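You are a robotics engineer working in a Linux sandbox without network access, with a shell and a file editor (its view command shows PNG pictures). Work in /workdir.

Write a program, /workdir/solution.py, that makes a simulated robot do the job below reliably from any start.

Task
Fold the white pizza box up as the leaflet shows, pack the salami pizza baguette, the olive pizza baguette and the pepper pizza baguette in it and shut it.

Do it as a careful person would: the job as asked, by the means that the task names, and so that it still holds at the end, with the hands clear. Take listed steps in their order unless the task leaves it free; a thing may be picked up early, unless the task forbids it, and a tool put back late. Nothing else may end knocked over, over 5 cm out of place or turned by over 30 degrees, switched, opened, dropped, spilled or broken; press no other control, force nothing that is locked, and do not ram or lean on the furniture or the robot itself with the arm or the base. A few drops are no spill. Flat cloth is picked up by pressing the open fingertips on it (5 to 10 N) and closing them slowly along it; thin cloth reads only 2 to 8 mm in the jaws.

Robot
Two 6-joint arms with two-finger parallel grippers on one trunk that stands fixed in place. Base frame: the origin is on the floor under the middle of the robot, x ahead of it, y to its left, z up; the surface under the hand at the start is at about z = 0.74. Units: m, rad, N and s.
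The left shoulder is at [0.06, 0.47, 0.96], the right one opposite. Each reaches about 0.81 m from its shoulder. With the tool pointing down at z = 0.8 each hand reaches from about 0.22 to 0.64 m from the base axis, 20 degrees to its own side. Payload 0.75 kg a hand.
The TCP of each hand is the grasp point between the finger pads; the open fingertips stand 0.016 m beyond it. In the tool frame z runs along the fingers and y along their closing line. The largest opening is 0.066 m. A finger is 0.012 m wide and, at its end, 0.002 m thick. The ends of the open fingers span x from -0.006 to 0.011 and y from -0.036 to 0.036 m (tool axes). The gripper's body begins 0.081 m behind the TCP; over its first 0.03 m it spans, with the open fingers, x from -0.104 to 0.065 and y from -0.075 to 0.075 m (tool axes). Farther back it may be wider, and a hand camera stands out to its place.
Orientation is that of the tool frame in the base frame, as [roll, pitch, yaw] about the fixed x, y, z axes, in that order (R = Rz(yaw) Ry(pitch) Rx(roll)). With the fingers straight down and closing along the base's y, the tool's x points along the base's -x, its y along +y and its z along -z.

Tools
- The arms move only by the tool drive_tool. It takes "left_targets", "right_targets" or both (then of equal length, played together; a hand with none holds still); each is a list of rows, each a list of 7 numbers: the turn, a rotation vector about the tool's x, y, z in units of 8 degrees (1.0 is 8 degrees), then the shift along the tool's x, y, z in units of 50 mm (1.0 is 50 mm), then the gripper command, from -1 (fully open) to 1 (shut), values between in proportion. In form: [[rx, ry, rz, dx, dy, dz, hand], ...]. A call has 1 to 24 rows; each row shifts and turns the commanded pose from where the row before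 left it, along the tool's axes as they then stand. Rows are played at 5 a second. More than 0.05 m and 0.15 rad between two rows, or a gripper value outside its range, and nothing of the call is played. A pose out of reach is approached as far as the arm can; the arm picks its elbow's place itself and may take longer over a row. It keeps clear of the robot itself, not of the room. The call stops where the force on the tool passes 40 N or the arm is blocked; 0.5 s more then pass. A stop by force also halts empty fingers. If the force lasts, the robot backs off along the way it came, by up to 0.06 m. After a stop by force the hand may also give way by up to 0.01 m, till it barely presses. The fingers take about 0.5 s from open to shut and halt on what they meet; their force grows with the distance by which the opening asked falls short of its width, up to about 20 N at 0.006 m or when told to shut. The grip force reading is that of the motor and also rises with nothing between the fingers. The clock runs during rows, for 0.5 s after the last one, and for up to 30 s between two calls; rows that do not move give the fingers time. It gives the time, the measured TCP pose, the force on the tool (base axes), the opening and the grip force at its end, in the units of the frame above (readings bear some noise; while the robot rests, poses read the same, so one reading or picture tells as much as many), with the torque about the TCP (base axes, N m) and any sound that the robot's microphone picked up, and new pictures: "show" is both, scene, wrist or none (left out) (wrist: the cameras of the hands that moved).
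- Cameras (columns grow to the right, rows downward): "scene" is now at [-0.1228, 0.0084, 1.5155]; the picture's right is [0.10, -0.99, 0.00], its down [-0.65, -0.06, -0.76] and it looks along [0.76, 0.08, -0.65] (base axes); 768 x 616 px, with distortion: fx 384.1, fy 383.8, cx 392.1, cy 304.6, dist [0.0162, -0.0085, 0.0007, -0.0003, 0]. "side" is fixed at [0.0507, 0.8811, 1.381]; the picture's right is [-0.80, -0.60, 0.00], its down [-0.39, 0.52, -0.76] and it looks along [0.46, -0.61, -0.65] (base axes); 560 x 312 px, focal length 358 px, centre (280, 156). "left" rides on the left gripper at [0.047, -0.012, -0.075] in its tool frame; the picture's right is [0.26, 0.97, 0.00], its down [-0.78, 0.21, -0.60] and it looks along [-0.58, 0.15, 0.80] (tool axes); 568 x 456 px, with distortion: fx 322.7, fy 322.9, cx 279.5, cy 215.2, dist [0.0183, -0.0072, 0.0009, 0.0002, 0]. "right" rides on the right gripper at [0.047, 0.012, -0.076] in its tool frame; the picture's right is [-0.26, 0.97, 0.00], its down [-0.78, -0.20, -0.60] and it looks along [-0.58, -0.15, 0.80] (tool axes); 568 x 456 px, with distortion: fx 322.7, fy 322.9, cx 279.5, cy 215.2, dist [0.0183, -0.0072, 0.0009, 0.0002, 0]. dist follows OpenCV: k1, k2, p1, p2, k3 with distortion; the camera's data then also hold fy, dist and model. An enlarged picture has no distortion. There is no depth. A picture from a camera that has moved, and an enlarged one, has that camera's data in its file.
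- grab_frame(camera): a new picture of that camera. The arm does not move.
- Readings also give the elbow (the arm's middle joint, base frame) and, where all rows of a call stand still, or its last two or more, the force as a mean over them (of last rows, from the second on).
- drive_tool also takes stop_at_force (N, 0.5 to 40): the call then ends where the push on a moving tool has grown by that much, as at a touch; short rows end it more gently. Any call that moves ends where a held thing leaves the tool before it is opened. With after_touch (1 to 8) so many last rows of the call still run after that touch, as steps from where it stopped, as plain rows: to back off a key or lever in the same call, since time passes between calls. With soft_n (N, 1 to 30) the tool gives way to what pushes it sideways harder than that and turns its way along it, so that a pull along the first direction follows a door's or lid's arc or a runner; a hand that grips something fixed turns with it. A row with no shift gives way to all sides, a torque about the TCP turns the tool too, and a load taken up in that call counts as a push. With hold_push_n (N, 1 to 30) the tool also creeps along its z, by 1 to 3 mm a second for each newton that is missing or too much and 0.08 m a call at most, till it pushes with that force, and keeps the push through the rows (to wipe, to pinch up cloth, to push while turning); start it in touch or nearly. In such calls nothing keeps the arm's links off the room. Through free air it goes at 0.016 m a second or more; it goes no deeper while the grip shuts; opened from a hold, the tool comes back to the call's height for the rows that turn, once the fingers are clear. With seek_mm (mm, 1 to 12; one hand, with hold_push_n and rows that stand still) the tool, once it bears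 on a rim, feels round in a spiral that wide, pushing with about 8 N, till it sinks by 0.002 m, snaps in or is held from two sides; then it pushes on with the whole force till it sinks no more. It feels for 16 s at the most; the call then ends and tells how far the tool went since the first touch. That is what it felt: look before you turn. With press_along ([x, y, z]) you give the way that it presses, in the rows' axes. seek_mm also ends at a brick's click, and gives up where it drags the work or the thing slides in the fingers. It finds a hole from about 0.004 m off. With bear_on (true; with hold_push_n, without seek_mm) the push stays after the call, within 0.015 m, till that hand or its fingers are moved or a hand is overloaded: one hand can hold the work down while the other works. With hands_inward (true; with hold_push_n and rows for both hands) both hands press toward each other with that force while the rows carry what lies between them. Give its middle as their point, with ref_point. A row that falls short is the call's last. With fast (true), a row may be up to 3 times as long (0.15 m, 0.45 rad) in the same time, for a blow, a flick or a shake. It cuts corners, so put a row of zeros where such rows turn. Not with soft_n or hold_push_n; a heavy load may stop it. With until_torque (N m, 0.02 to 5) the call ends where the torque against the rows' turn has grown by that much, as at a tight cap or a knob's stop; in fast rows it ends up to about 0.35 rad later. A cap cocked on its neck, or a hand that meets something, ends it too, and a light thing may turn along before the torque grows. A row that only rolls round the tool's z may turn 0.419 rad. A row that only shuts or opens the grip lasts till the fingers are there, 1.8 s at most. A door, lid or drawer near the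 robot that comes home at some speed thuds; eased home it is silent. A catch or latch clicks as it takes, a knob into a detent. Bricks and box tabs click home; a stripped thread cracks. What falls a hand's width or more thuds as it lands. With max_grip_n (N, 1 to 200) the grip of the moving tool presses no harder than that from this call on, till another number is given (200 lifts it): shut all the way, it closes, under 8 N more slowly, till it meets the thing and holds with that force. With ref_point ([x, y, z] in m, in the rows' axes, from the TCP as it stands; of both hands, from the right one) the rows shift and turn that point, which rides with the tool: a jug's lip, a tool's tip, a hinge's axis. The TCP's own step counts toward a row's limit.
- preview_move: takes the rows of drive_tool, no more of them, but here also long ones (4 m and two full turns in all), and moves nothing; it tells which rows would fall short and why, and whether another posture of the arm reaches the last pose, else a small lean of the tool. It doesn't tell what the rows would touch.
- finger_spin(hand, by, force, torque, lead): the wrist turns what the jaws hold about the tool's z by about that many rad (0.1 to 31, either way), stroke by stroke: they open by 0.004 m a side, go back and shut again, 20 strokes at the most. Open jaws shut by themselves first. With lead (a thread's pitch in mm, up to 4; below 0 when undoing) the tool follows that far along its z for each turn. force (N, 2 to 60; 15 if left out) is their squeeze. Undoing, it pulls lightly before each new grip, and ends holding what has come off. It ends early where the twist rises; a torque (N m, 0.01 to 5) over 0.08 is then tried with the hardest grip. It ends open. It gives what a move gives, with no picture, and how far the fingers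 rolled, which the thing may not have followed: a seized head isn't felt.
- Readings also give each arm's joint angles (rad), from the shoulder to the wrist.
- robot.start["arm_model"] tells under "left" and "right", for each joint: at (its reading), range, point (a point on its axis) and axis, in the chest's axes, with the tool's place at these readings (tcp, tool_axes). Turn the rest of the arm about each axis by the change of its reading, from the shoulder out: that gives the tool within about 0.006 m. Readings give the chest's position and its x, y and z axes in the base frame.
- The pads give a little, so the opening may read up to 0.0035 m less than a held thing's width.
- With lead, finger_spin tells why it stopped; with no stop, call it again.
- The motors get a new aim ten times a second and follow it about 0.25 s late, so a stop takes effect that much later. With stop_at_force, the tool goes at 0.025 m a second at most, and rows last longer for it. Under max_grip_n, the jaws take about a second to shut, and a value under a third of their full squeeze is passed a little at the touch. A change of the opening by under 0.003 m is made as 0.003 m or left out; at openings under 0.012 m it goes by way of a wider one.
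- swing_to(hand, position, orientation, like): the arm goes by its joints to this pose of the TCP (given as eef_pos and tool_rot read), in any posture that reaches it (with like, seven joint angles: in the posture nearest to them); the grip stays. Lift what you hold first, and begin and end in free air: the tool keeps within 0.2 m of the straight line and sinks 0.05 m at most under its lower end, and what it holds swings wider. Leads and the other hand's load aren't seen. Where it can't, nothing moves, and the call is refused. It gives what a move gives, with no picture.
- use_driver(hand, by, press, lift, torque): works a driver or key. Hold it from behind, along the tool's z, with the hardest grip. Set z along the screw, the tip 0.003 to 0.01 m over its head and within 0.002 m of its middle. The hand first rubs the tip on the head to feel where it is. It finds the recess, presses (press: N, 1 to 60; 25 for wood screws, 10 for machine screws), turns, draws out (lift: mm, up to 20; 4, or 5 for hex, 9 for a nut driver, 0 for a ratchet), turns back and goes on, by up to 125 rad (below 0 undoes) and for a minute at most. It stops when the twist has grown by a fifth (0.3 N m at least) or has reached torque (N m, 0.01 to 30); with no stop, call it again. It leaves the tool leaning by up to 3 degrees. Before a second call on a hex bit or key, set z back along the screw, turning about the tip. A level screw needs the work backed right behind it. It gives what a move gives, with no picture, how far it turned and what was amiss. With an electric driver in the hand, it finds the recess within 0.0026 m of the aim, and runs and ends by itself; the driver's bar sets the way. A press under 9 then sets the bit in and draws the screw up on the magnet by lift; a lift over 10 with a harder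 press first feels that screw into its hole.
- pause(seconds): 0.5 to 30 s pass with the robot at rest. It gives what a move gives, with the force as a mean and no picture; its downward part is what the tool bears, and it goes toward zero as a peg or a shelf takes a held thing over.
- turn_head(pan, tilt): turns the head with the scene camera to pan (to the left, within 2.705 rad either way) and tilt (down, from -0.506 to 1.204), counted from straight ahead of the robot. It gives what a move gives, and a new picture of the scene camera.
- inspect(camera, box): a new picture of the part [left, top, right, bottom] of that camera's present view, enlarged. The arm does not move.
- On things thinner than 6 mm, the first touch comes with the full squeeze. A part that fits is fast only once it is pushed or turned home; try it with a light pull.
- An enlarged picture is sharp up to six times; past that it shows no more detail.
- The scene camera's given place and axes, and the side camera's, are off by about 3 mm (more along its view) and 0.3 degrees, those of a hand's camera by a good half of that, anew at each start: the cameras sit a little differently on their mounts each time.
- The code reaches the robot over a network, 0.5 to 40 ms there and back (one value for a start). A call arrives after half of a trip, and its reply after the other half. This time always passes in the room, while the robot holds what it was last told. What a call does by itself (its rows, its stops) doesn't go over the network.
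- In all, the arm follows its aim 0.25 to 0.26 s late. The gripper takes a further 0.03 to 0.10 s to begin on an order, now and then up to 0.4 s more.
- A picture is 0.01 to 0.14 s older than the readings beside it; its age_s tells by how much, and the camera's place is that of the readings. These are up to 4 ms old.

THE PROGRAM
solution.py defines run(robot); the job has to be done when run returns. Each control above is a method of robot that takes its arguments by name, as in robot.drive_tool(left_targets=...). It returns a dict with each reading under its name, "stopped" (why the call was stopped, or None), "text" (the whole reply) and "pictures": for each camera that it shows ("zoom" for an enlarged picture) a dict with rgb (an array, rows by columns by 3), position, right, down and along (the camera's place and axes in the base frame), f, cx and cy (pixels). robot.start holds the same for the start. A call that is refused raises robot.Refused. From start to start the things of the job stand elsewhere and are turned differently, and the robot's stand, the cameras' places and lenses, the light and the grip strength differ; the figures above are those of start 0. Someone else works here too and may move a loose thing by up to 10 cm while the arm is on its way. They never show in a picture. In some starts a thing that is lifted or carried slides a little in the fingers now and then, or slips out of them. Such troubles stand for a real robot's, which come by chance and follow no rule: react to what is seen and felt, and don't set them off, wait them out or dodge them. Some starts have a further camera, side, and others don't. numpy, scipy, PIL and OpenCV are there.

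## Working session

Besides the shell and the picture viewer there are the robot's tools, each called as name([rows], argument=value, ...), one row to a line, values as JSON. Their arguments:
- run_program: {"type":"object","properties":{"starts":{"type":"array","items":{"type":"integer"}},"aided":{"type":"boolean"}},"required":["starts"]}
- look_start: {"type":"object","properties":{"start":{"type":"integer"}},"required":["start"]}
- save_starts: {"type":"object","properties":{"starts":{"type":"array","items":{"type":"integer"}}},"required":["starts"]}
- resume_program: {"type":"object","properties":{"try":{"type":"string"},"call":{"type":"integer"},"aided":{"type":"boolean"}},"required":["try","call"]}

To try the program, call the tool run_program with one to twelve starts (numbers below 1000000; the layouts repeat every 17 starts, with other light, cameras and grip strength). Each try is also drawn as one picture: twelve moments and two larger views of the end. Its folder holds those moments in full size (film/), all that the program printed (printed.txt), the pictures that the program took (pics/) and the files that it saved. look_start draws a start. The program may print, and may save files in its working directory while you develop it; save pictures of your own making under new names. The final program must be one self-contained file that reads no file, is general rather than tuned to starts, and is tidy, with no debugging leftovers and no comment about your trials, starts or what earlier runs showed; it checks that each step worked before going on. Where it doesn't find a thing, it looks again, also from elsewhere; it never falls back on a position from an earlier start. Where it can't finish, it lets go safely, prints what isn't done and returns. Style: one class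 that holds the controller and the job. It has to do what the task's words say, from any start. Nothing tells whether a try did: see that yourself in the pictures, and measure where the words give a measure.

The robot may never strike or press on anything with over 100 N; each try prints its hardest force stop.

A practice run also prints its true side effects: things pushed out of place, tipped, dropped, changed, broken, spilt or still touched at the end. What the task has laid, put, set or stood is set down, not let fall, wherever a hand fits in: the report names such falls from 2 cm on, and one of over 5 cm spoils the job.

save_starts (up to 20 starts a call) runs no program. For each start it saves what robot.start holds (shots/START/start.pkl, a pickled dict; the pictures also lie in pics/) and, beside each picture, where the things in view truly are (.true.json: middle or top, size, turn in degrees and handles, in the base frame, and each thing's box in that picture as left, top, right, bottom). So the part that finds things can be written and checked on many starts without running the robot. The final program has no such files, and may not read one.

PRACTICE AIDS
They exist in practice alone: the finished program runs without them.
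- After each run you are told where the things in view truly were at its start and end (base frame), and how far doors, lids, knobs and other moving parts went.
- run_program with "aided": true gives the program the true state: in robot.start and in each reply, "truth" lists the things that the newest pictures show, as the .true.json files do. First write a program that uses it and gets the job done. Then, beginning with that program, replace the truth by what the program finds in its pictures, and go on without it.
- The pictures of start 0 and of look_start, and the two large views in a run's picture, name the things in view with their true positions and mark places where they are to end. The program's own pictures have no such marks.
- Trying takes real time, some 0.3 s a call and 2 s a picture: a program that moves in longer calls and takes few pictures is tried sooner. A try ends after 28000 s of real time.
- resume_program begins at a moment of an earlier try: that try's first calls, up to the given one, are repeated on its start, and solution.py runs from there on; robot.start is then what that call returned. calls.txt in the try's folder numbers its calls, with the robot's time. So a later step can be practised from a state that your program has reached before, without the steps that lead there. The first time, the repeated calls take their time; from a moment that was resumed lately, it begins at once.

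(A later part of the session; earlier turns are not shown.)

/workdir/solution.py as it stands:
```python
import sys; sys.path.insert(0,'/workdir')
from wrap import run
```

run_program(starts=[199,216,233,250,267], aided=true)

```text
start 199: the program ran to its end; ended at 1662 s after 696 calls; force stops 0; side effects: none; picture: runs/091_start199/film.png
truly, at the start (base frame, m): white pizza box middle [0.452, 0.033, 0.741], turned -3.0 degrees; salami pizza baguette middle [0.438, -0.314, 0.754], turned -82.0 degrees; white pizza box inside top [0.452, 0.035, 0.743], turned -3.0 degrees; olive pizza baguette middle [0.518, -0.309, 0.754], turned -84.0 degrees; pepper pizza baguette middle [0.598, -0.303, 0.754], turned -86.0 degrees; white pizza box left side middle [0.321, 0.04, 0.741], turned to 0.0 degrees (shut 90.0, open 0.0); white pizza box inner wall middle [0.442, -0.153, 0.741], turned to 0.0 degrees (shut 90.0, open 0.0); white pizza box wall top middle [0.443, -0.126, 0.741], turned to -0.0 degrees (shut 90.0, open 0.0); baking tray middle [0.518, -0.309, 0.746], turned -84.0 degrees; white pizza box left front ear middle [0.314, -0.092, 0.741], turned to -0.0 degrees (shut 90.0, open 0.0); white pizza box front wall middle [0.445, -0.098, 0.741], turned to -0.0 degrees (shut 90.0, open 0.0); white pizza box left back ear middle [0.328, 0.171, 0.741], turned to 0.0 degrees (shut 90.0, open 0.0); white pizza box back wall middle [0.459, 0.164, 0.741], turned to -0.0 degrees (shut 90.0, open 0.0); white pizza box right front ear middle [0.575, -0.106, 0.741], turned to -0.0 degrees (shut 90.0, open 0.0); white pizza box left lid wing middle [0.345, 0.3, 0.741], turned to 0.0 degrees (shut 90.0, open 0.0); white pizza box right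 side middle [0.583, 0.026, 0.741], turned to 0.0 degrees (shut 90.0, open 0.0)
truly, at the end (base frame, m): white pizza box middle [0.421, -0.002, 0.741], turned -3.0 degrees; salami pizza baguette middle [0.488, 0.0, 0.753], turned -91.0 degrees; white pizza box inside top [0.421, 0.0, 0.743], turned -3.0 degrees; olive pizza baguette middle [0.353, 0.006, 0.753], turned -96.0 degrees; pepper pizza baguette middle [0.42, 0.0, 0.753], turned -94.0 degrees; green shorts middle [0.477, 0.669, 0.777], its own corners (two of the hem, then the upper outer ends) [[0.425, 0.678, 0.745], [0.43, 0.56, 0.745], [0.538, 0.546, 0.747], [0.565, 0.696, 0.747]], the middle of its top edge [0.493, 0.591, 0.745], 18% lying open; blue t-shirt middle [0.49, -0.595, 0.779], its own corners (two of the hem, then the upper outer ends) [[0.409, -0.59, 0.746], [0.485, -0.572, 0.745], [0.506, -0.693, 0.745], [0.429, -0.522, 0.747]], the middle of its top edge [0.582, -0.648, 0.746], 17% lying open; red tub middle [0.476, 0.659, 0.777], turned -90.0 degrees; white tub middle [0.481, -0.605, 0.777], turned -90.0 degrees
truly, parts that move: white pizza box left side turns from 90 (shut) to 0 (open) degrees: 0 at the start, 0 to 141.4 on the way, 89.7 at the end; white pizza box inner wall turns from 90 (shut) to 0 (open) degrees: 0 at the start, 0 to 109.3 on the way, 85.7 at the end; white pizza box wall top turns from 90 (shut) to 0 (open) degrees: -0 at the start, -0.2 to 97 on the way, 93.4 at the end; white pizza box left front ear turns from 90 (shut) to 0 (open) degrees: -0 at the start, -11.5 to 149.6 on the way, 89.6 at the end; white pizza box front wall turns from 90 (shut) to 0 (open) degrees: -0 at the start, -0.9 to 90.5 on the way, 89.4 at the end; white pizza box left back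 ear turns from 90 (shut) to 0 (open) degrees: 0 at the start, -11.9 to 150.6 on the way, 90 at the end; white pizza box back wall turns from 90 (shut) to 0 (open) degrees: -0 at the start, -0.5 to 90.5 on the way, 90.4 at the end; white pizza box right front ear turns from 90 (shut) to 0 (open) degrees: -0 at the start, -17.3 to 134 on the way, 89.6 at the end
Trying to lock the front wall: the arm was stopped: out of reach.
Trying to let go of the box: the arm was stopped: out of reach.
The box is folded, packed and shut.

start 216: the program ran to its end; ended at 1537 s after 652 calls; force stops 0; side effects: none; picture: runs/091_start216/film.png
truly, at the start (base frame, m): white pizza box middle [0.452, 0.033, 0.741], turned -3.0 degrees; salami pizza baguette middle [0.438, -0.314, 0.754], turned -82.0 degrees; white pizza box inside top [0.452, 0.035, 0.743], turned -3.0 degrees; olive pizza baguette middle [0.518, -0.309, 0.754], turned -84.0 degrees; pepper pizza baguette middle [0.598, -0.303, 0.754], turned -86.0 degrees; white pizza box left side middle [0.321, 0.04, 0.741], turned to 0.0 degrees (shut 90.0, open 0.0); white pizza box left back ear middle [0.328, 0.171, 0.741], turned to 0.0 degrees (shut 90.0, open 0.0); white pizza box back wall middle [0.459, 0.164, 0.741], turned to -0.0 degrees (shut 90.0, open 0.0); white pizza box left front ear middle [0.314, -0.092, 0.741], turned to -0.0 degrees (shut 90.0, open 0.0); white pizza box front wall middle [0.445, -0.098, 0.741], turned to -0.0 degrees (shut 90.0, open 0.0); white pizza box wall top middle [0.443, -0.126, 0.741], turned to -0.0 degrees (shut 90.0, open 0.0); baking tray middle [0.518, -0.309, 0.746], turned -84.0 degrees; white pizza box right side middle [0.583,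 0.026, 0.741], turned to 0.0 degrees (shut 90.0, open 0.0); white pizza box left lid wing middle [0.345, 0.3, 0.741], turned to 0.0 degrees (shut 90.0, open 0.0); white pizza box inner wall middle [0.442, -0.153, 0.741], turned to 0.0 degrees (shut 90.0, open 0.0); white pizza box lid middle [0.466, 0.29, 0.741], turned to 0.0 degrees (shut 90.0, open 0.0)
truly, at the end (base frame, m): white pizza box middle [0.423, -0.001, 0.741], turned -3.0 degrees; salami pizza baguette middle [0.485, -0.001, 0.753], turned -92.0 degrees; white pizza box inside top [0.423, 0.001, 0.743], turned -3.0 degrees; olive pizza baguette middle [0.359, -0.002, 0.753], turned -92.0 degrees; pepper pizza baguette middle [0.424, 0.002, 0.753], turned -93.0 degrees; blue t-shirt middle [0.49, -0.595, 0.779], its own corners (two of the hem, then the upper outer ends) [[0.409, -0.59, 0.746], [0.485, -0.572, 0.745], [0.506, -0.693, 0.745], [0.429, -0.522, 0.747]], the middle of its top edge [0.582, -0.648, 0.746], 17% lying open; green shorts middle [0.477, 0.668, 0.777], its own corners (two of the hem, then the upper outer ends) [[0.425, 0.677, 0.745], [0.43, 0.56, 0.745], [0.538, 0.545, 0.747], [0.565, 0.695, 0.747]], the middle of its top edge [0.493, 0.59, 0.745], 18% lying open; white tub middle [0.481, -0.605, 0.777], turned -90.0 degrees; red tub middle [0.476, 0.661, 0.777], turned -90.0 degrees
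truly, parts that move: white pizza box left side turns from 90 (shut) to 0 (open) degrees: 0 at the start, 0 to 141.8 on the way, 89.5 at the end; white pizza box left back ear turns from 90 (shut) to 0 (open) degrees: 0 at the start, -12.7 to 150.5 on the way, 92.5 at the end; white pizza box back wall turns from 90 (shut) to 0 (open) degrees: -0 at the start, -0.5 to 90.6 on the way, 90.5 at the end; white pizza box left front ear turns from 90 (shut) to 0 (open) degrees: -0 at the start, -12.4 to 143.2 on the way, 89.6 at the end; white pizza box front wall turns from 90 (shut) to 0 (open) degrees: -0 at the start, -0.8 to 90.6 on the way, 89.4 at the end; white pizza box wall top turns from 90 (shut) to 0 (open) degrees: -0 at the start, -0.2 to 97.3 on the way, 86.3 at the end; white pizza box right side turns from 90 (shut) to 0 (open) degrees: 0 at the start, 0 to 143.4 on the way, 89.5 at the end; white pizza box left lid wing turns from 90 (shut) to 0 (open) degrees: 0 at the start, 0 to 146.1 on the way, 87.9 at the end
The box is folded, packed and shut.

start 233: the program ran to its end; ended at 1270 s after 544 calls; force stops 2, the hardest at 40 N; side effects: pizza carton roll is still touched; pizza carton left side is still touched; picture: runs/091_start233/film.png
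truly, at the start (base frame, m): white pizza box middle [0.452, 0.033, 0.741], turned -3.0 degrees; salami pizza baguette middle [0.438, -0.314, 0.754], turned -82.0 degrees; white pizza box inside top [0.452, 0.035, 0.743], turned -3.0 degrees; olive pizza baguette middle [0.518, -0.309, 0.754], turned -84.0 degrees; pepper pizza baguette middle [0.598, -0.303, 0.754], turned -86.0 degrees; white pizza box left side middle [0.321, 0.04, 0.741], turned to 0.0 degrees (shut 90.0, open 0.0); baking tray middle [0.518, -0.309, 0.746], turned -84.0 degrees; white pizza box left back ear middle [0.328, 0.171, 0.741], turned to 0.0 degrees (shut 90.0, open 0.0); white pizza box left front ear middle [0.314, -0.092, 0.741], turned to -0.0 degrees (shut 90.0, open 0.0); white pizza box back wall middle [0.459, 0.164, 0.741], turned to -0.0 degrees (shut 90.0, open 0.0); white pizza box front wall middle [0.445, -0.098, 0.741], turned to -0.0 degrees (shut 90.0, open 0.0); white pizza box wall top middle [0.443, -0.126, 0.741], turned to -0.0 degrees (shut 90.0, open 0.0); blue t-shirt middle [0.49, -0.595, 0.779], its own corners (two of the hem, then the upper outer ends) [[0.409, -0.59, 0.746], [0.485, -0.572, 0.745], [0.506, -0.693, 0.745], [0.429, -0.522, 0.747]], the middle of its top edge [0.582, -0.648, 0.746], 17% lying open; white pizza box inner wall middle [0.442, -0.153, 0.741], turned to 0.0 degrees (shut 90.0, open 0.0); white pizza box right side middle [0.583, 0.026, 0.741], turned to 0.0 degrees (shut 90.0, open 0.0); white tub middle [0.481, -0.605, 0.777], turned -90.0 degrees
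truly, at the end (base frame, m): white pizza box middle [0.412, 0.093, 0.741], turned 2.0 degrees; salami pizza baguette middle [0.438, -0.314, 0.754], turned -82.0 degrees; white pizza box inside top [0.412, 0.094, 0.743], turned 2.0 degrees; olive pizza baguette middle [0.518, -0.309, 0.754], turned -84.0 degrees; pepper pizza baguette middle [0.598, -0.303, 0.754], turned -86.0 degrees; white pizza box left side middle [0.307, 0.088, 0.766], turned to 92.1 degrees (shut 90.0, open 0.0); white pizza box left front ear middle [0.339, -0.023, 0.765], turned to 71.1 degrees (shut 90.0, open 0.0); white pizza box left back ear middle [0.33, 0.195, 0.765], turned to 84.4 degrees (shut 90.0, open 0.0); white pizza box wall top middle [0.418, -0.062, 0.745], turned to 109.3 degrees (shut 90.0, open 0.0); white pizza box inner wall middle [0.418, -0.053, 0.771], turned to -1.0 degrees (shut 90.0, open 0.0); white pizza box front wall middle [0.417, -0.039, 0.741], turned to -0.1 degrees (shut 90.0, open 0.0); white pizza box back wall middle [0.407, 0.224, 0.742], turned to 0.8 degrees (shut 90.0, open 0.0); white pizza box right front ear middle [0.497, -0.014, 0.769], turned to 77.2 degrees (shut 90.0, open 0.0); white pizza box right back ear middle [0.489, 0.202, 0.768], turned to 84.4 degrees (shut 90.0, open 0.0); white pizza box right side middle [0.521, 0.097, 0.766], turned to 84.7 degrees (shut 90.0, open 0.0); white pizza box left lid wing middle [0.281, 0.348, 0.742], turned to 0.0 degrees (shut 90.0, open 0.0)
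truly, parts that move: white pizza box left side turns from 90 (shut) to 0 (open) degrees: 0 at the start, 0 to 141.6 on the way, 92.1 at the end; white pizza box left back ear turns from 90 (shut) to 0 (open) degrees: 0 at the start, -12.3 to 150.4 on the way, 84.4 at the end; white pizza box left front ear turns from 90 (shut) to 0 (open) degrees: -0 at the start, -12 to 104.4 on the way, 71.1 at the end; white pizza box back wall turns from 90 (shut) to 0 (open) degrees: -0 at the start, -0.5 to 14.3 on the way, 0.8 at the end; white pizza box front wall turns from 90 (shut) to 0 (open) degrees: -0 at the start, -0.5 to 1.2 on the way, -0.1 at the end; white pizza box wall top turns from 90 (shut) to 0 (open) degrees: -0 at the start, -0.1 to 110.5 on the way, 109.3 at the end; white pizza box inner wall turns from 90 (shut) to 0 (open) degrees: 0 at the start, -1.3 to 12 on the way, -1 at the end; white pizza box right side turns from 90 (shut) to 0 (open) degrees: 0 at the start, 0 to 143 on the way, 84.7 at the end
Trying to fold the ears in: the box can't be made out.
Trying to fold the ears in: the box can't be made out.
Trying to fold the ears in: the box can't be made out.
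Trying to fold the ears in: the box can't be made out.
Trying to fold the ears in: the box can't be made out.
Trying to lock the front wall: the arm was stopped: stopped in row 4 (right hand): the force on the tool passed its limit at 40 N (the readings are from after the stop); the commanded pose is now the measured one.
Trying to lock the front wall: the arm was stopped: stopped in row 4 (right hand): the force on the tool passed its limit at 40 N (the readings are from after the stop); the commanded pose is now the measured one.
dev stop at call 544

start 250: the program ran to its end; ended at 1620 s after 675 calls; force stops 0; side effects: none; picture: runs/091_start250/film.png
truly, at the start (base frame, m): white pizza box middle [0.452, 0.033, 0.741], turned -3.0 degrees; salami pizza baguette middle [0.438, -0.314, 0.754], turned -82.0 degrees; white pizza box inside top [0.452, 0.035, 0.743], turned -3.0 degrees; olive pizza baguette middle [0.518, -0.309, 0.754], turned -84.0 degrees; pepper pizza baguette middle [0.598, -0.303, 0.754], turned -86.0 degrees; white pizza box left side middle [0.321, 0.04, 0.741], turned to 0.0 degrees (shut 90.0, open 0.0); white pizza box left back ear middle [0.328, 0.171, 0.741], turned to 0.0 degrees (shut 90.0, open 0.0); baking tray middle [0.518, -0.309, 0.746], turned -84.0 degrees; white pizza box back wall middle [0.459, 0.164, 0.741], turned to -0.0 degrees (shut 90.0, open 0.0); white pizza box left front ear middle [0.314, -0.092, 0.741], turned to -0.0 degrees (shut 90.0, open 0.0); blue t-shirt middle [0.49, -0.595, 0.779], its own corners (two of the hem, then the upper outer ends) [[0.409, -0.59, 0.746], [0.485, -0.572, 0.745], [0.506, -0.693, 0.745], [0.429, -0.522, 0.747]], the middle of its top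 edge [0.582, -0.648, 0.746], 17% lying open; white pizza box front wall middle [0.445, -0.098, 0.741], turned to -0.0 degrees (shut 90.0, open 0.0); white pizza box wall top middle [0.443, -0.126, 0.741], turned to -0.0 degrees (shut 90.0, open 0.0); white tub middle [0.481, -0.605, 0.777], turned -90.0 degrees; white pizza box inner wall middle [0.442, -0.153, 0.741], turned to 0.0 degrees (shut 90.0, open 0.0); white pizza box right side middle [0.583, 0.026, 0.741], turned to 0.0 degrees (shut 90.0, open 0.0)
truly, at the end (base frame, m): white pizza box middle [0.424, -0.004, 0.741], turned -2.0 degrees; salami pizza baguette middle [0.486, -0.003, 0.753], turned -93.0 degrees; white pizza box inside top [0.424, -0.002, 0.743], turned -2.0 degrees; olive pizza baguette middle [0.356, 0.0, 0.753], turned -92.0 degrees; pepper pizza baguette middle [0.422, -0.005, 0.753], turned -92.0 degrees; green shorts middle [0.477, 0.668, 0.777], its own corners (two of the hem, then the upper outer ends) [[0.425, 0.677, 0.745], [0.43, 0.559, 0.745], [0.538, 0.545, 0.747], [0.565, 0.695, 0.747]], the middle of its top edge [0.493, 0.59, 0.745], 18% lying open; blue t-shirt middle [0.49, -0.595, 0.779], its own corners (two of the hem, then the upper outer ends) [[0.409, -0.59, 0.746], [0.485, -0.572, 0.745], [0.506, -0.693, 0.745], [0.429, -0.522, 0.747]], the middle of its top edge [0.582, -0.648, 0.746], 17% lying open; red tub middle [0.476, 0.659, 0.777], turned -90.0 degrees; white tub middle [0.481, -0.605, 0.777], turned -90.0 degrees
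truly, parts that move: white pizza box left side turns from 90 (shut) to 0 (open) degrees: 0 at the start, 0 to 140.5 on the way, 89.7 at the end; white pizza box left back ear turns from 90 (shut) to 0 (open) degrees: 0 at the start, -10 to 150.8 on the way, 90 at the end; white pizza box back wall turns from 90 (shut) to 0 (open) degrees: -0 at the start, -0.4 to 90.5 on the way, 90.5 at the end; white pizza box left front ear turns from 90 (shut) to 0 (open) degrees: -0 at the start, -9.7 to 139.3 on the way, 89.6 at the end; white pizza box front wall turns from 90 (shut) to 0 (open) degrees: -0 at the start, -0.3 to 90.6 on the way, 89.4 at the end; white pizza box wall top turns from 90 (shut) to 0 (open) degrees: -0 at the start, -0.2 to 97.4 on the way, 93.6 at the end; white pizza box inner wall turns from 90 (shut) to 0 (open) degrees: 0 at the start, 0 to 109.9 on the way, 85.6 at the end; white pizza box right side turns from 90 (shut) to 0 (open) degrees: 0 at the start, 0 to 142.5 on the way, 89.7 at the end
The box is folded, packed and shut.

start 267: the program ran to its end; ended at 1686 s after 744 calls; force stops 0; side effects: none; picture: runs/091_start267/film.png
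truly, at the start (base frame, m): white pizza box middle [0.452, 0.033, 0.741], turned -3.0 degrees; salami pizza baguette middle [0.438, -0.314, 0.754], turned -82.0 degrees; white pizza box inside top [0.452, 0.035, 0.743], turned -3.0 degrees; olive pizza baguette middle [0.518, -0.309, 0.754], turned -84.0 degrees; pepper pizza baguette middle [0.598, -0.303, 0.754], turned -86.0 degrees; white pizza box left side middle [0.321, 0.04, 0.741], turned to 0.0 degrees (shut 90.0, open 0.0); white pizza box left back ear middle [0.328, 0.171, 0.741], turned to 0.0 degrees (shut 90.0, open 0.0); white pizza box back wall middle [0.459, 0.164, 0.741], turned to -0.0 degrees (shut 90.0, open 0.0); baking tray middle [0.518, -0.309, 0.746], turned -84.0 degrees; white pizza box left front ear middle [0.314, -0.092, 0.741], turned to -0.0 degrees (shut 90.0, open 0.0); white pizza box inner wall middle [0.442, -0.153, 0.741], turned to 0.0 degrees (shut 90.0, open 0.0); white pizza box front wall middle [0.445, -0.098, 0.741], turned to -0.0 degrees (shut 90.0, open 0.0); white pizza box wall top middle [0.443, -0.126, 0.741], turned to -0.0 degrees (shut 90.0, open 0.0); white pizza box left lid wing middle [0.345, 0.3, 0.741], turned to 0.0 degrees (shut 90.0, open 0.0); white pizza box right side middle [0.583, 0.026, 0.741], turned to 0.0 degrees (shut 90.0, open 0.0); white pizza box lid middle [0.466, 0.29, 0.741], turned to 0.0 degrees (shut 90.0, open 0.0)
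truly, at the end (base frame, m): white pizza box middle [0.435, 0.001, 0.741], turned -6.0 degrees; salami pizza baguette middle [0.495, -0.001, 0.753], turned -96.0 degrees; white pizza box inside top [0.435, 0.003, 0.743], turned -6.0 degrees; olive pizza baguette middle [0.367, 0.007, 0.753], turned -95.0 degrees; pepper pizza baguette middle [0.432, -0.001, 0.753], turned -96.0 degrees; green shorts middle [0.477, 0.667, 0.777], its own corners (two of the hem, then the upper outer ends) [[0.425, 0.676, 0.745], [0.43, 0.559, 0.745], [0.538, 0.544, 0.747], [0.565, 0.694, 0.747]], the middle of its top edge [0.493, 0.589, 0.745], 18% lying open; blue t-shirt middle [0.49, -0.595, 0.779], its own corners (two of the hem, then the upper outer ends) [[0.409, -0.59, 0.746], [0.485, -0.572, 0.745], [0.506, -0.693, 0.745], [0.429, -0.522, 0.747]], the middle of its top edge [0.582, -0.648, 0.746], 17% lying open; red tub middle [0.476, 0.658, 0.777], turned -90.0 degrees; white tub middle [0.481, -0.605, 0.777], turned -90.0 degrees
truly, parts that move: white pizza box left side turns from 90 (shut) to 0 (open) degrees: 0 at the start, 0 to 142 on the way, 90 at the end; white pizza box left back ear turns from 90 (shut) to 0 (open) degrees: 0 at the start, -13.1 to 151 on the way, 90 at the end; white pizza box back wall turns from 90 (shut) to 0 (open) degrees: -0 at the start, -0.4 to 90.5 on the way, 90.5 at the end; white pizza box left front ear turns from 90 (shut) to 0 (open) degrees: -0 at the start, -12.8 to 145.6 on the way, 89.6 at the end; white pizza box inner wall turns from 90 (shut) to 0 (open) degrees: 0 at the start, -0.1 to 109 on the way, 89.1 at the end; white pizza box front wall turns from 90 (shut) to 0 (open) degrees: -0 at the start, -1.3 to 90.5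 on the way, 89.4 at the end; white pizza box wall top turns from 90 (shut) to 0 (open) degrees: -0 at the start, -0.3 to 97.2 on the way, 90 at the end; white pizza box left lid wing turns from 90 (shut) to 0 (open) degrees: 0 at the start, 0 to 146.7 on the way, 87.9 at the end
Trying to shut the lid: the lid catches.
Trying to shut the lid: the lid catches.
The box is folded, packed and shut.
```

```bash
cd /workdir && cp job_ctx19b.py solution.py; awk '/== 4 fold the ears/{p=1} p' runs/091_start233/log.txt | grep -v "^.\{10\} *\. [lr] " | cut -c1-230 | head -120
```

```text
 176   473  == 4 fold the ears in
 176   473  fold_ears
 176   473   restore_blank [376.  81.]
 176   473   approach right [   0. -190.   11.] [   0. -190.   71.]
 179   479    LOOK ok 0.92 (0.1s) box [398.  76.] -2.3 err [ 1.  -2.8] 0.2 |NS 83/84 FS 86/85 FB -4/? 
 180   479    HAND right ok 0.87 (1.0s) tip moved [ 0.3 -1.1 -0.2] joints [ 0.4  0.3  0.3 -2.9 -1.3  2.1] base [-2.3  3.2  1.5]
 184   484   press_down right 8
 186   488   fold_back_ear far
 186   488    take left [113. 149.  28.] 0.03
 186   488     approach left [113. 149.  28.]
 188   493      LOOK ok 0.91 (0.1s) box [398.  77.] -2.2 err [ 0.9 -3. ] 0.3 |NS 83/84 FS 85/85 FB -4/-5 
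 189   493      HAND left ok 0.86 (1.0s) tip moved [0.2 0.7 0.1] joints [ 0.  -0.1  0.4  0.1  2.4  2.5] base [10.9 -3.3  1. ]
 191   496     pinch left
 192   498    crease left -1.47 150 84 20
 197   532    let_go left 0.024
 201   540    LOOK ok 0.90 (0.6s) box [400.  78.] -2.4 err [ 1.1 -2.8] 0.1 |NS 83/84 FS 85/85 FB 85/85 
 201   540   fold_back_ear near
 201   540    take left [-110.  149.   28.] 0.03
 201   540     approach left [-110.  149.   28.]
 204   547      LOOK ok 0.89 (0.2s) box [400.  78.] -2.4 err [ 1.  -2.9] 0.0 |NS 83/84 FS 85/? FB 85/85 
 205   547      HAND left ok 0.78 (1.2s) tip moved [-0.5 -0.   0. ] joints [-0.  -0.1  0.5  0.1  2.4  2.4] base [10.5 -3.7  1. ]
 207   551     pinch left
 208   553    crease left -0.909 150 84 20
 213   587    let_go left 0.024
 217   594    LOOK ok 0.91 (0.6s) box [400.  79.] -2.4 err [ 1.4 -2.6] 0.2 |NS 84/85 FS 85/85 NB 85/85 FB 85/85 
 217   594   fold_front_ear far
 217   594    approach left [ 133. -157.   36.] [ 132. -156.   85.]
 220   604     LOOK ok 0.89 (0.1s) box [400.  79.] -2.4 err [ 1.4 -2.5] 0.2 |NS 84/85 FS 85/85 NB 85/85 FB 85/84 
 221   604     HAND left FAIL 0.00 (1.2s) tip moved [0. 0. 0.] joints [-0.  -0.2  0.5  0.1  2.4  2.4] base [10.5 -3.7  1. ]
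 223   606        film true box [399.  81.] -2.6 NS85 FS85 NB85 FB84
 225   607        film true box [399.  81.] -2.7 NS85 FS85 FB84
 227   608        film true box [399.  81.] -2.7 NS85 FS85 FB84 FF3
 229   609        film true box [399.  81.] -2.7 NS85 FS85 FB84 FF3
 231   610        film true box [399.  81.] -2.7 NS85 FS85 FB84
 233   613       film true box [388.  84.] 0.0 NS84 FS92 NB85 FB84 FF132
 237   637       film true box [388.  84.] 0.1 NS84 FS86 NB85 FB84 FF80
 240   646    LOOK ok 0.93 (0.6s) box [389.  81.] 0.3 err [ 1.3 -2.9] 0.2 |NS 84/84 FS 86/86 NB 85/85 FB 85/84 FF 80/80 
 240   646   fold_front_ear near
 240   646    approach left [-129. -152.   32.] [-129. -152.   82.]
 243   654     LOOK FAIL 0.59 (0.2s) box [389.  81.] 0.3 err [ 1.3 -2.9] 0.2 |NS 84/84 FS 86/86 NB 85/85 FB 85/84 FF 80/80 
 244   654     LOOK FAIL 0.53 (0.7s) box [389.  81.] 0.3 err [ 1.3 -2.9] 0.2 |NS 84/84 FS 86/86 NB 85/85 FB 85/84 FF 80/80 
 244   654  MISS the box can't be made out < look < approach < fold_front_ear < fold_ears
 244   654  back_off
 253   676   find_box
 255   677    LOOK ok 0.90 (4.7s) box [392.  81.] 0.9 err [ 2.  -2.4] -0.1 |NS 67/? FS 87/? NB 90/? FB 86/? NF 7/? FF 94/? IW -3/? 
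 256   677    LOOK ok 0.85 (0.2s) box [392.  80.] 0.8 err [ 1.6 -2.8] -0.2 |NS 69/? FS 86/? NB 88/? FB 85/? NF 10/? FF 94/? IW -3/? 
 256   677  fold_ears
 256   677   restore_blank [376.  81.]
 256   677   approach right [   0. -190.   11.] [   0. -190.   71.]
 259   689    LOOK ok 0.79 (0.1s) box [392.  80.] 0.9 err [ 1.4 -3. ] 0.3 |NS 69/84!! FS 86/86 NB 88/85 FB 85/84 NF 10/1!! FF 94/80!! IW -3/0 
 260   689    HAND right ok 0.81 (1.2s) tip moved [-0.2 -0.5 -0. ] joints [ 0.4  0.3  0.4 -2.9 -1.4  2. ] base [-2.4  3.3  1.9]
 265   695   press_down right 8
 267   698   fold_front_ear near
 267   698    approach left [-134. -155.   32.] [-134. -155.   82.]
 270   707     LOOK FAIL 0.49 (0.2s) box [392.  80.] 0.8 err [ 0.8 -4.1] 0.2 |NS 69/84!! FS 86/86 NB 88/85 FB 85/84 NF 10/1!! FF 94/80!! 
 271   707     LOOK FAIL 0.47 (0.6s) box [392.  80.] 0.8 err [ 0.8 -4.1] 0.2 |NS 69/84!! FS 86/86 NB 88/85 FB 85/84 NF 10/1!! FF 94/80!! 
 271   707  MISS the box can't be made out < look < approach < fold_front_ear < fold_ears
 271   707  back_off
 280   728   find_box
 282   730    LOOK ok 0.90 (4.8s) box [392.  82.] 0.7 err [ 1.7 -3.1] 0.7 |NS 61/? FS 86/? NB 92/? FB 86/? NF -3/? FF 94/? IW -5/? 
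 283   730    LOOK ok 0.90 (0.2s) box [391.  82.] 0.7 err [ 1.2 -3.4] 0.7 |NS 61/? FS 86/? NB 90/? FB 85/? NF -3/? FF 94/? IW -5/? 
 283   730  fold_ears
 283   730   restore_blank [376.  81.]
 283   730   approach right [   0. -190.   11.] [   0. -190.   71.]
 286   741    LOOK ok 0.90 (0.1s) box [391.  82.] 0.7 err [ 1.1 -3.1] 0.3 |NS 61/84!! FS 86/86 NB 90/85 FB 85/84 NF -3/1 FF 93/80!! IW -5/0 
 287   741    HAND right ok 0.82 (1.0s) tip moved [-0.1 -0.2 -0. ] joints [ 0.3  0.3  0.4 -2.8 -1.4  2. ] base [-2.6  3.5  2. ]
 292   747   press_down right 8
 294   750   fold_front_ear near
 294   750    approach left [-148. -151.   32.] [-148. -151.   82.]
 297   758     LOOK FAIL 0.53 (0.1s) box [391.  82.] 0.7 err [ 0.5 -4.1] 0.1 |NS 61/84!! FS 86/86 NB 90/85 FB 85/84 NF -3/1 FF 93/80!! IW -4/0 
 298   758     LOOK FAIL 0.53 (0.6s) box [391.  82.] 0.7 err [ 0.5 -4.1] 0.1 |NS 61/84!! FS 86/86 NB 90/85 FB 85/84 NF -3/1 FF 93/80!! IW -4/0 
 298   758  MISS the box can't be made out < look < approach < fold_front_ear < fold_ears
 298   758  back_off
 307   780   find_box
 309   781    LOOK ok 0.91 (4.2s) box [395.  82.] 1.2 err [ 1.7 -2.6] 0.2 |NS 71/? FS 87/? NB 89/? FB 85/? FF 94/? IW -3/? 
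 310   781    LOOK FAIL 0.75 (0.2s) box [395.  82.] 1.2 err [ 1.7 -2.6] 0.2 |NS 71/? FS 87/? NB 89/? FB 85/? FF 94/? IW -3/? 
 311   781    LOOK ok 0.91 (0.7s) box [394.  82.] 1.2 err [ 1.2 -2.7] 0.2 |NS 71/? FS 86/? NB 89/? FB 85/? FF 94/? IW -3/? 
 311   781  fold_ears
 311   781   restore_blank [376.  81.]
 311   781   approach right [   0. -190.   11.] [   0. -190.   71.]
 314   793    LOOK FAIL 0.74 (0.2s) box [394.  82.] 1.2 err [ 1.4 -2.9] 0.1 |NS 71/84!! FS 86/86 NB 89/85 FB 85/84 FF 94/80!! IW -3/0 
 315   793    LOOK ok 0.83 (0.7s) box [394.  82.] 1.2 err [ 1.4 -2.9] 0.1 |NS 71/84!! FS 86/86 NB 88/85 FB 85/84 FF 94/80!! IW -3/0 
 316   793    HAND right ok 0.83 (1.1s) tip moved [ 0.1 -0.1  0. ] joints [ 0.3  0.3  0.4 -2.8 -1.4  2. ] base [-2.7  3.6  2.1]
 320   799   press_down right 8
 322   802   fold_front_ear near
 322   802    approach left [-139. -153.   32.] [-139. -153.   82.]
 325   810     LOOK FAIL 0.49 (0.2s) box [394.  82.] 1.2 err [ 0.3 -4.4] 0.1 |NS 71/84!! FS 86/86 NB 89/85 FB 85/84 FF 94/80!! 
 326   810     LOOK FAIL 0.54 (0.7s) box [394.  82.] 1.2 err [ 0.3 -4.4] 0.1 |NS 71/84!! FS 86/86 NB 89/85 FB 85/84 FF 94/80!! 
 326   810  MISS the box can't be made out < look < approach < fold_front_ear < fold_ears
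 326   810  back_off
 335   832   find_box
 337   833    LOOK ok 0.89 (4.5s) box [393.  85.] 0.7 err [ 1.4 -2. ] -0.3 |NS 57/? FS 87/? NB 97/? FB 86/? FF 93/? 
 338   833    LOOK ok 0.89 (0.1s) box [393.  85.] 0.7 err [ 0.6 -2.2] -0.3 |NS 57/? FS 85/? NB 93/? FB 85/? FF 94/? 
 338   833  fold_ears
 338   833   restore_blank [376.  81.]
 338   833   approach right [   0. -190.   11.] [   0. -190.   71.]
 341   844    LOOK ok 0.90 (0.1s) box [393.  85.] 0.7 err [ 0.8 -2.6] 0.0 |NS 57/84!! FS 85/86 NB 93/85!! FB 85/84 FF 94/80!! 
 342   844    HAND right ok 0.80 (1.1s) tip moved [-0.3  0.2  0.1] joints [ 0.3  0.3  0.4 -2.8 -1.4  2. ] base [-2.6  3.7  2.2]
 347   850   press_down right 8
 349   854   fold_front_ear near
 349   854    approach left [-148. -153.   32.] [-148. -153.   82.]
 352   862     LOOK FAIL 0.53 (0.1s) box [393.  85.] 0.7 err [ 0.1 -4.4] 0.0 |NS 57/84!! FS 85/86 NB 93/85!! FB 85/84 FF 94/80!! 
 353   862     LOOK FAIL 0.52 (0.6s) box [393.  85.] 0.7 err [ 0.1 -4.4] 0.0 |NS 57/84!! FS 85/86 NB 93/85!! FB 85/84 FF 94/80!! 
 353   862  MISS the box can't be made out < look < approach < fold_front_ear < fold_ears
 353   862  back_off
 362   883   find_box
 364   884    LOOK ok 0.91 (4.2s) box [392.  88.] 0.2 err [ 1.1 -2.5] 0.2 |NS 58/? FS 86/? NB 93/? FB 86/? FF 93/? 
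 365   884    LOOK ok 0.90 (0.2s) box [392.  87.] 0.2 err [ 0.6 -2.8] 0.2 |NS 59/? FS 85/? NB 91/? FB 85/? FF 93/? 
 365   884  fold_ears
 365   884   restore_blank [376.  81.]
 365   884   approach right [   0. -190.   11.] [   0. -190.   71.]
 368   896    LOOK ok 0.89 (0.1s) box [392.  87.] 0.3 err [ 1.  -2.8] 0.1 |NS 59/84!! FS 86/85 NB 91/85 FB 85/84 FF 93/80!! 
 369   896    HAND right ok 0.80 (1.1s) tip moved [-0.1 -0.1  0. ] joints [ 0.3  0.4  0.5 -2.8 -1.4  2. ] base [-2.6  3.7  2.3]
 373   900   press_down right 8
 375   904   fold_front_ear near
 375   904    approach left [-147. -153.   32.] [-147. -153.   82.]
 378   912     LOOK FAIL 0.54 (0.1s) box [392.  87.] 0.2 err [-0.  -4.4] -0.0 |NS 59/84!! FS 85/85 NB 91/85 FB 85/84 FF 93/80!! 
 379   912     LOOK ok 0.55 (0.6s) box [393.  89.] 0.3 err [ 0.9 -2.7] 0.0 |NS 59/84!! FS 86/85 NB 91/85 FB 85/84 FF 95/80!! 
 380   912     HAND left FAIL 0.07 (1.1s) tip moved [0. 0. 0.] joints [-0.  -0.1  0.4  0.1  2.4  2.4] base [10.6 -3.5  1.1]
 382   915        film true box [392.  92.] 0.3 NS84 FS85 NB85 FB84 FF80
```

```bash
cd /workdir && sed -n 644,882p job.py
```

```text
    def make_view(self, picture, arm=None):
        """A picture with its white balanced on the card, and what stuff it shows where."""
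        rgb = cv2.GaussianBlur(picture["rgb"].astype("f4"), (0, 0), 0.7) + 4
        bright = rgb[rgb[..., 2] >= np.percentile(rgb[..., 2], 94)]
        rgb /= np.median(bright, 0)
        red, green, blue = rgb.transpose(2, 0, 1)
        dark = cv2.morphologyEx((rgb.max(2) < 0.36).astype("u1"), cv2.MORPH_OPEN, disc(4))
        axes = np.array([picture["right"], picture["down"], picture["along"]]).T
        view = SimpleNamespace(
            picture=picture, arm=arm, rgb=rgb, level=np.log(blue), maps={},
            card=((red < 1.52 * blue) & (blue > 0.3)).astype("f4"),
            wood=((red > 1.5 * blue) & (red < 1.65 * green) & (red > 0.35)).astype("f4"),
            sauce=np.clip(np.log(red / green) / 0.6 - 0.6, 0, 1),
            hidden=cv2.dilate(dark, disc(2)).astype("f4"),
            place=np.array(picture["position"]), axes=Rotation.from_matrix(axes).as_matrix())
        if arm:
            view.q = self.joints(arm)
            point, tool = arm_frames(arm.name, view.q)[:2]
            view.place, view.axes = (view.place - point) @ tool, tool.T @ view.axes
        return view

    def camera(self, view, state):
        """The camera's true place and axes, and the twist of it that each state entry causes."""
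        linear, angular = np.zeros((2, len(state), 3))
        if view.arm:
            mine = ARM[view.arm.name]
            q = view.q + state[mine[:6]] + state[JITTER]
            point, tool, joint_axes, origins = arm_frames(view.arm.name, q)
            base, mount = state[mine[6:9]], mine[9:]
            place, axes = point + base + tool @ view.place, tool @ view.axes
            for joints in (mine[:6], JITTER):
                linear[joints], angular[joints] = np.cross(origins + base, joint_axes), joint_axes
            linear[mine[6:9]], mounts = np.eye(3), [mount]
        else:
            place, axes, mounts = view.place, view.axes, [HEAD, JITTER]
        for mount in mounts:
            place, axes = place + axes @ state[mount[:3]], axes @ rotmat(state[mount[3:]])
            linear[mount[:3]] = angular[mount[3:]] = axes.T
            linear[mount[3:]] = np.cross(place, axes.T)
        return place, axes, np.hstack([linear, angular])

    def visible_edges(self, view, state):
        """The rim points at which white card should end in the picture, and the way across."""
        camera = self.camera(view, state)
        turns, shifts = self.room_frames(state)
        point = np.einsum("nij,nj->ni", turns[RIM_PANEL], RIM_POINT) + shifts[RIM_PANEL]
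        out, face = np.einsum("nij,nj->ni", turns[RIM_PANEL], RIM_OUT), turns[RIM_PANEL, :, 2]
        ray = unit(point - camera[0])
        facing, cut_facing = -(face * ray).sum(1), -(out * ray).sum(1)
        face = face * np.sign(facing)[:, None]
        point = point + face * CARD / 2
        beyond = unit(out * np.abs(facing)[:, None] - face * cut_facing[:, None])
        rays = (np.vstack([point, point + 0.006 * beyond]) - camera[0]) @ turns
        eye = np.einsum("pi,pij->pj", camera[0] - shifts, turns)[:, None]
        share = -eye[..., 2] / (rays[..., 2] + 1e-12)
        met = (panel_at(eye + share[..., None] * rays) == np.arange(len(NAMES))[:, None]) & (share > 0)
        first, behind = np.split(np.where(met, share, 9).min(0), 2)
        depth = (point - camera[0]) @ camera[1][:, 2]
        shown = (depth > 0.03) & ((1 - first) * depth < 0.005) & ((1 - behind) * depth < 0.008)
        shown &= RIM_CUT & (cut_facing > 0.2) | (behind == 9) & (np.abs(facing) > 0.12)
        point, beyond, along = point[shown], beyond[shown], np.cross(out, face)[shown]
        pixel, ahead, past = (project(view.picture, camera, point + 1e-4 * d) for d in (0, along, beyond))
        across = unit(ahead - pixel)[:, ::-1] * (1, -1)
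        across *= np.sign((across * (past - pixel)).sum(1))[:, None]
        return SimpleNamespace(point=point, pixel=pixel, across=across, panel=RIM_PANEL[shown],
                               camera=camera, turns=turns, shifts=shifts)

    def evidence(self, view, pixel, across, slack):
        """For each edge point: 1 if the picture has such an edge within the slack, below 0 if not."""
        if slack not in view.maps:
            dx, dy = (cv2.Sobel(view.level, -1, *order, scale=1 / 8) for order in ((1, 0), (0, 1)))
            size, maps = np.hypot(dx, dy), []
            grid = np.dstack(np.meshgrid(*map(np.arange, size.shape[::-1]))).astype("f4")
            inner = grid + 2.5 * np.dstack([dx, dy]) / (size[..., None] + 1e-9)
            strength = np.clip(size / 0.06 - 0.4, 0, 1) * cv2.remap(view.card, inner, None, 0)
            for way in np.arange(16) * np.pi / 8:
                aligned = -(dx * np.cos(way) + dy * np.sin(way)) > 0.88 * size
                found = cv2.dilate(strength * aligned * (1 - view.hidden), disc(slack))
                found = cv2.GaussianBlur(found, (0, 0), 0.4 * slack)
                maps.append(np.pad(found - 0.45 * (1 - view.hidden), 1))
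            view.maps[slack] = np.array(maps)
        maps = view.maps[slack]
        way = np.round(np.arctan2(across[..., 1], across[..., 0]) * 8 / np.pi).astype(int) % 16
        cell = np.clip(pixel + 1.5, 0, (maps.shape[2] - 1, maps.shape[1] - 1)).astype(int)
        return maps[way, cell[..., 1], cell[..., 0]] / 0.55

    def likeliest(self, view, states, slack, costs=0):
        edges = (self.visible_edges(view, state) for state in states)
        scores = [self.evidence(view, e.pixel, e.across, slack).sum() for e in edges]
        return states[np.argmax(np.array(scores) - costs)]

    def search_place(self, view, state, reach, swing, size):
        """Slide and turn the whole box over a grid and return the state that suits best."""
        edges = self.visible_edges(view, state)
        thin = max(1, int(size / 0.003))
        points, across = edges.point[::thin] - state[BOX[:3]], edges.across[::thin]
        grid = np.r_[-reach, steps(-reach, reach, size)]
        slides = np.array(list(product(grid, grid, [0])))
        slack = max(2, round(0.6 * size * view.picture["f"]))
        best = -np.inf
        for yaw in np.r_[-swing, steps(-swing, swing, 220 * size)]:
            moved = state[BOX[:3]] + slides[:, None] + points @ Rz(yaw).T
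            pixels = project(view.picture, edges.camera, moved)
            scores = self.evidence(view, pixels, across @ Rz(-yaw)[:2, :2].T, slack).sum(1)
            if scores.max() > best:
                best, change = scores.max(), np.r_[slides[scores.argmax()], np.radians(yaw)]
        state = state.copy()
        state[BOX] += change
        return state

    def search_angles(self, view, state, expected):
        """Swing each freshly moved hinge through its range, also with its child held level."""
        if self.unseen.issuperset(FRONT):
            curls = [list(front_angles(*curl).values()) for curl in product(range(30, 91, 6), range(60, 181, 30))]
            states = np.tile(state, (len(curls) + 1, 1))
            states[1:, [HINGE[hinge] for hinge in FRONT]] = np.radians(curls)
            state = self.likeliest(view, states, 3, 3 * np.abs(states - expected)[:, ANGLES].sum(1))
        hinges = [hinge for hinge in HINGE if hinge in self.unseen]
        pairs = [(PANELS[hinge][0], hinge) for hinge in hinges[::-1] if PANELS[hinge][0] in hinges]
        for hinge, child in [(hinge, None) for hinge in hinges] + pairs * 2:
            for first, second in [(hinge, child)] + [(child, None)] * bool(child):
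                size = 1.5 if "lid" in carried_by(first) and not second else 4
                options = np.radians(np.arange(-3, 125, size))
                states = np.tile(state, (len(options), 1))
                states[:, HINGE[first]] = options
                if second:
                    states[:, HINGE[second]] += state[HINGE[first]] - options
                away = np.abs(states - expected)[:, ANGLES].sum(1)
                state = self.likeliest(view, np.vstack([state, states]), 3,
                                       np.r_[np.abs(state - expected)[ANGLES].sum(), away] * 3)
        return state

    def refine(self, view, state, prior, radii):
        """Pull the edges onto the picture's. Returns the state, its doubt and the share that fits."""
        sure = np.linalg.inv(self.doubt)
        for radius in radii:
            edges = self.visible_edges(view, state)
            offsets = np.arange(-radius - 3, radius + 3.1, 0.5)
            pixels = edges.pixel[:, None] + edges.across[:, None] * offsets[:, None]
            level, free = sample(view.level, pixels), sample(view.hidden, pixels, 1) < 0.5
            drop = (level[:, 4:-8] - level[:, 8:-4]) * (sample(view.card, pixels[:, :-12]) > 0.5)
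            drop *= free[:, :-12] & free[:, 12:]
            peak = (np.minimum(drop, 0.2 + 0.2 * drop) * (1 - 0.4 * (offsets[6:-6] / radius)**2)).argmax(1)
            light = np.exp(level)
            fall = np.maximum(light[:, :-1] - light[:, 1:], 0)**2
            fall *= np.abs(offsets[1:] - 0.25 - offsets[6 + peak, None]) < 2.5
            miss = fall @ (offsets[1:] - 0.25) / (fall.sum(1) + 1e-12)
            found = drop[np.arange(len(peak)), peak] > 0.09
            weight = found / (1 + (miss / max(0.8, radius / 3))**2)**2
            jacobian = self.edge_jacobian(view, state, edges, edges.pixel, edges.across)
            total = sure + jacobian.T @ (jacobian * weight[:, None])
            state = state + np.linalg.solve(total, jacobian.T @ (weight * miss) - sure @ (state - prior))
        fits = (found & (np.abs(miss) < 1.5))[free.all(1)]
        return state, np.linalg.inv(total), fits.sum() / max(len(fits), 40)

    def edge_jacobian(self, view, state, edges, pixel, across):
        """How many pixels each edge point moves across its edge with each entry of the state."""
        place, axes, camera_twists = edges.camera
        seen = (edges.point - place) @ axes
        slope = np.c_[across, -(across * seen[:, :2]).sum(1) / seen[:, 2]]
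        slope = slope @ axes.T * view.picture["f"] / seen[:, 2:]
        lever = np.c_[slope, np.cross(edges.point, slope)]
        jacobian = -lever @ camera_twists.T
        jacobian[:, BOX[:3]] = slope
        jacobian[:, BOX[3]] = np.cross(edges.point - state[BOX[:3]], slope)[:, 2]
        for number, (_, pivot, axis, _) in list(enumerate(PANELS.values()))[1:]:
            axis = edges.turns[number] @ vec(*axis, 0)
            pivot = edges.turns[number] @ vec(*pivot, 0) + edges.shifts[number]
            moved = lever @ np.r_[np.cross(pivot, axis), axis]
            jacobian[:, ANGLES[number - 1]] = moved * CARRIES[edges.panel, number - 1]
        return jacobian

    def fit_box(self, view, reach, least):
        """Find the box and its hinges in a view of the scene camera. Returns whether it fits."""
        self.state[JITTER] = 0
        self.forget(JITTER, [0.0003] * 3 + [0.0002] * 3)
        self.forget(BOX[[0, 1, 3]], (0.02, 0.02, 0.1))
        if self.front_is_locked():
            self.expect({"near side": 90, "far side": 90}, felt=True)
        loose = {name for hinge in self.unseen for name in carried_by(hinge)}
        loose = np.array([hinge in loose for hinge in HINGE])
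        self.forget(ANGLES, np.where(loose, 0.2, 0.05))
        state = self.state.copy()
        state[ANGLES] = np.where(loose, state[ANGLES], self.resting)
        if reach > 0.03:
            state = self.search_place(view, state, reach, 36, max(0.008, reach / 24))
        state = self.search_place(view, state, 0.021, 6, 0.003)
        starts = [state] + [self.search_angles(view, state, self.state)] * bool(self.unseen)
        fits = [self.refine(view, start, start, (9, 6, 4, 3, 2, 2)) for start in starts]
        state, doubt, share = fits[-1] if fits[-1][2] > fits[0][2] + 0.015 else fits[0]
        least *= 0.7 if self.lid_slope() > 150 else 1
        if share > least:
            self.state, self.doubt, self.unseen = state, doubt, set()
            self.resting = np.where(loose | (doubt[ANGLES, ANGLES] < 0.02**2), state[ANGLES], self.resting)
        return share > least

    def fit_hand(self, view):
        """Learn an arm's errors from how its camera sees the box. Returns whether it fits."""
        self.state[JITTER] = 0
        self.forget(JITTER, np.radians([0.06, 0.08, 0.08, 0.25, 0.25, 0.25]))
        spread = np.linalg.cholesky(self.doubt + 1e-14 * np.eye(len(self.state)))
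        state = self.state
        for count, scale, slack in ((300, 1, 14), (100, 0.4, 8)):
            guesses = state + scale * self.random.standard_normal((count, len(state))) @ spread.T
            state = self.likeliest(view, np.vstack([state, guesses]), slack)
        state, doubt, share = self.refine(view, state, self.state, (18, 12, 8, 5, 3, 2, 2))
        if share > 0.7:
            self.state, self.doubt = state, doubt
        return share > 0.7

    def zoom_on(self, points, margin):
        """An enlarged view from the scene camera that holds these points of the room."""
        scene = self.scene
        camera = np.array(scene["position"]), np.array([scene["right"], scene["down"], scene["along"]]).T
        corners = margin * np.array(list(product((-1, 1), (-1, 1), [0])))
        pixels = project(scene, camera, (points[:, None] + corners).reshape(-1, 3))
        box = np.clip([pixels.min(0), pixels.max(0)], 0, scene["rgb"].shape[1::-1]).astype(int)
        reply = self.call("inspect", camera="scene", box=box.ravel().tolist())
        return self.make_view(reply["pictures"]["zoom"])

    def hand_view(self, arm):
        return self.make_view(self.call("grab_frame", camera=arm.name)["pictures"][arm.name], arm)

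    def look(self, arm=None):
        """See where the box is, near its last place or farther off, and check an arm against it."""
        if not any(self.fit_box(self.zoom_on(self.card_points(), reach + 0.03), reach, least)
                   for reach, least in ((0.02, 0.75), (0.13, 0.55))):
            raise RuntimeError("the box can't be made out")
        if arm:
            self.fit_hand(self.hand_view(arm))

    def find_box(self):
        """Search the whole table for the box, with the head turned other ways if need be."""
        for pan, tilt in ((0.2, 0.9), (0.55, 0.9), (-0.15, 0.9), (0.2, 0.7)):
            self.scene = self.call("turn_head", pan=pan, tilt=tilt)["pictures"]["scene"]
            if self.fit_box(self.zoom_on(self.card_points(), 0.25), 0.25, 0.6):
                return self.look()
        raise RuntimeError("the box is not to be found")
```

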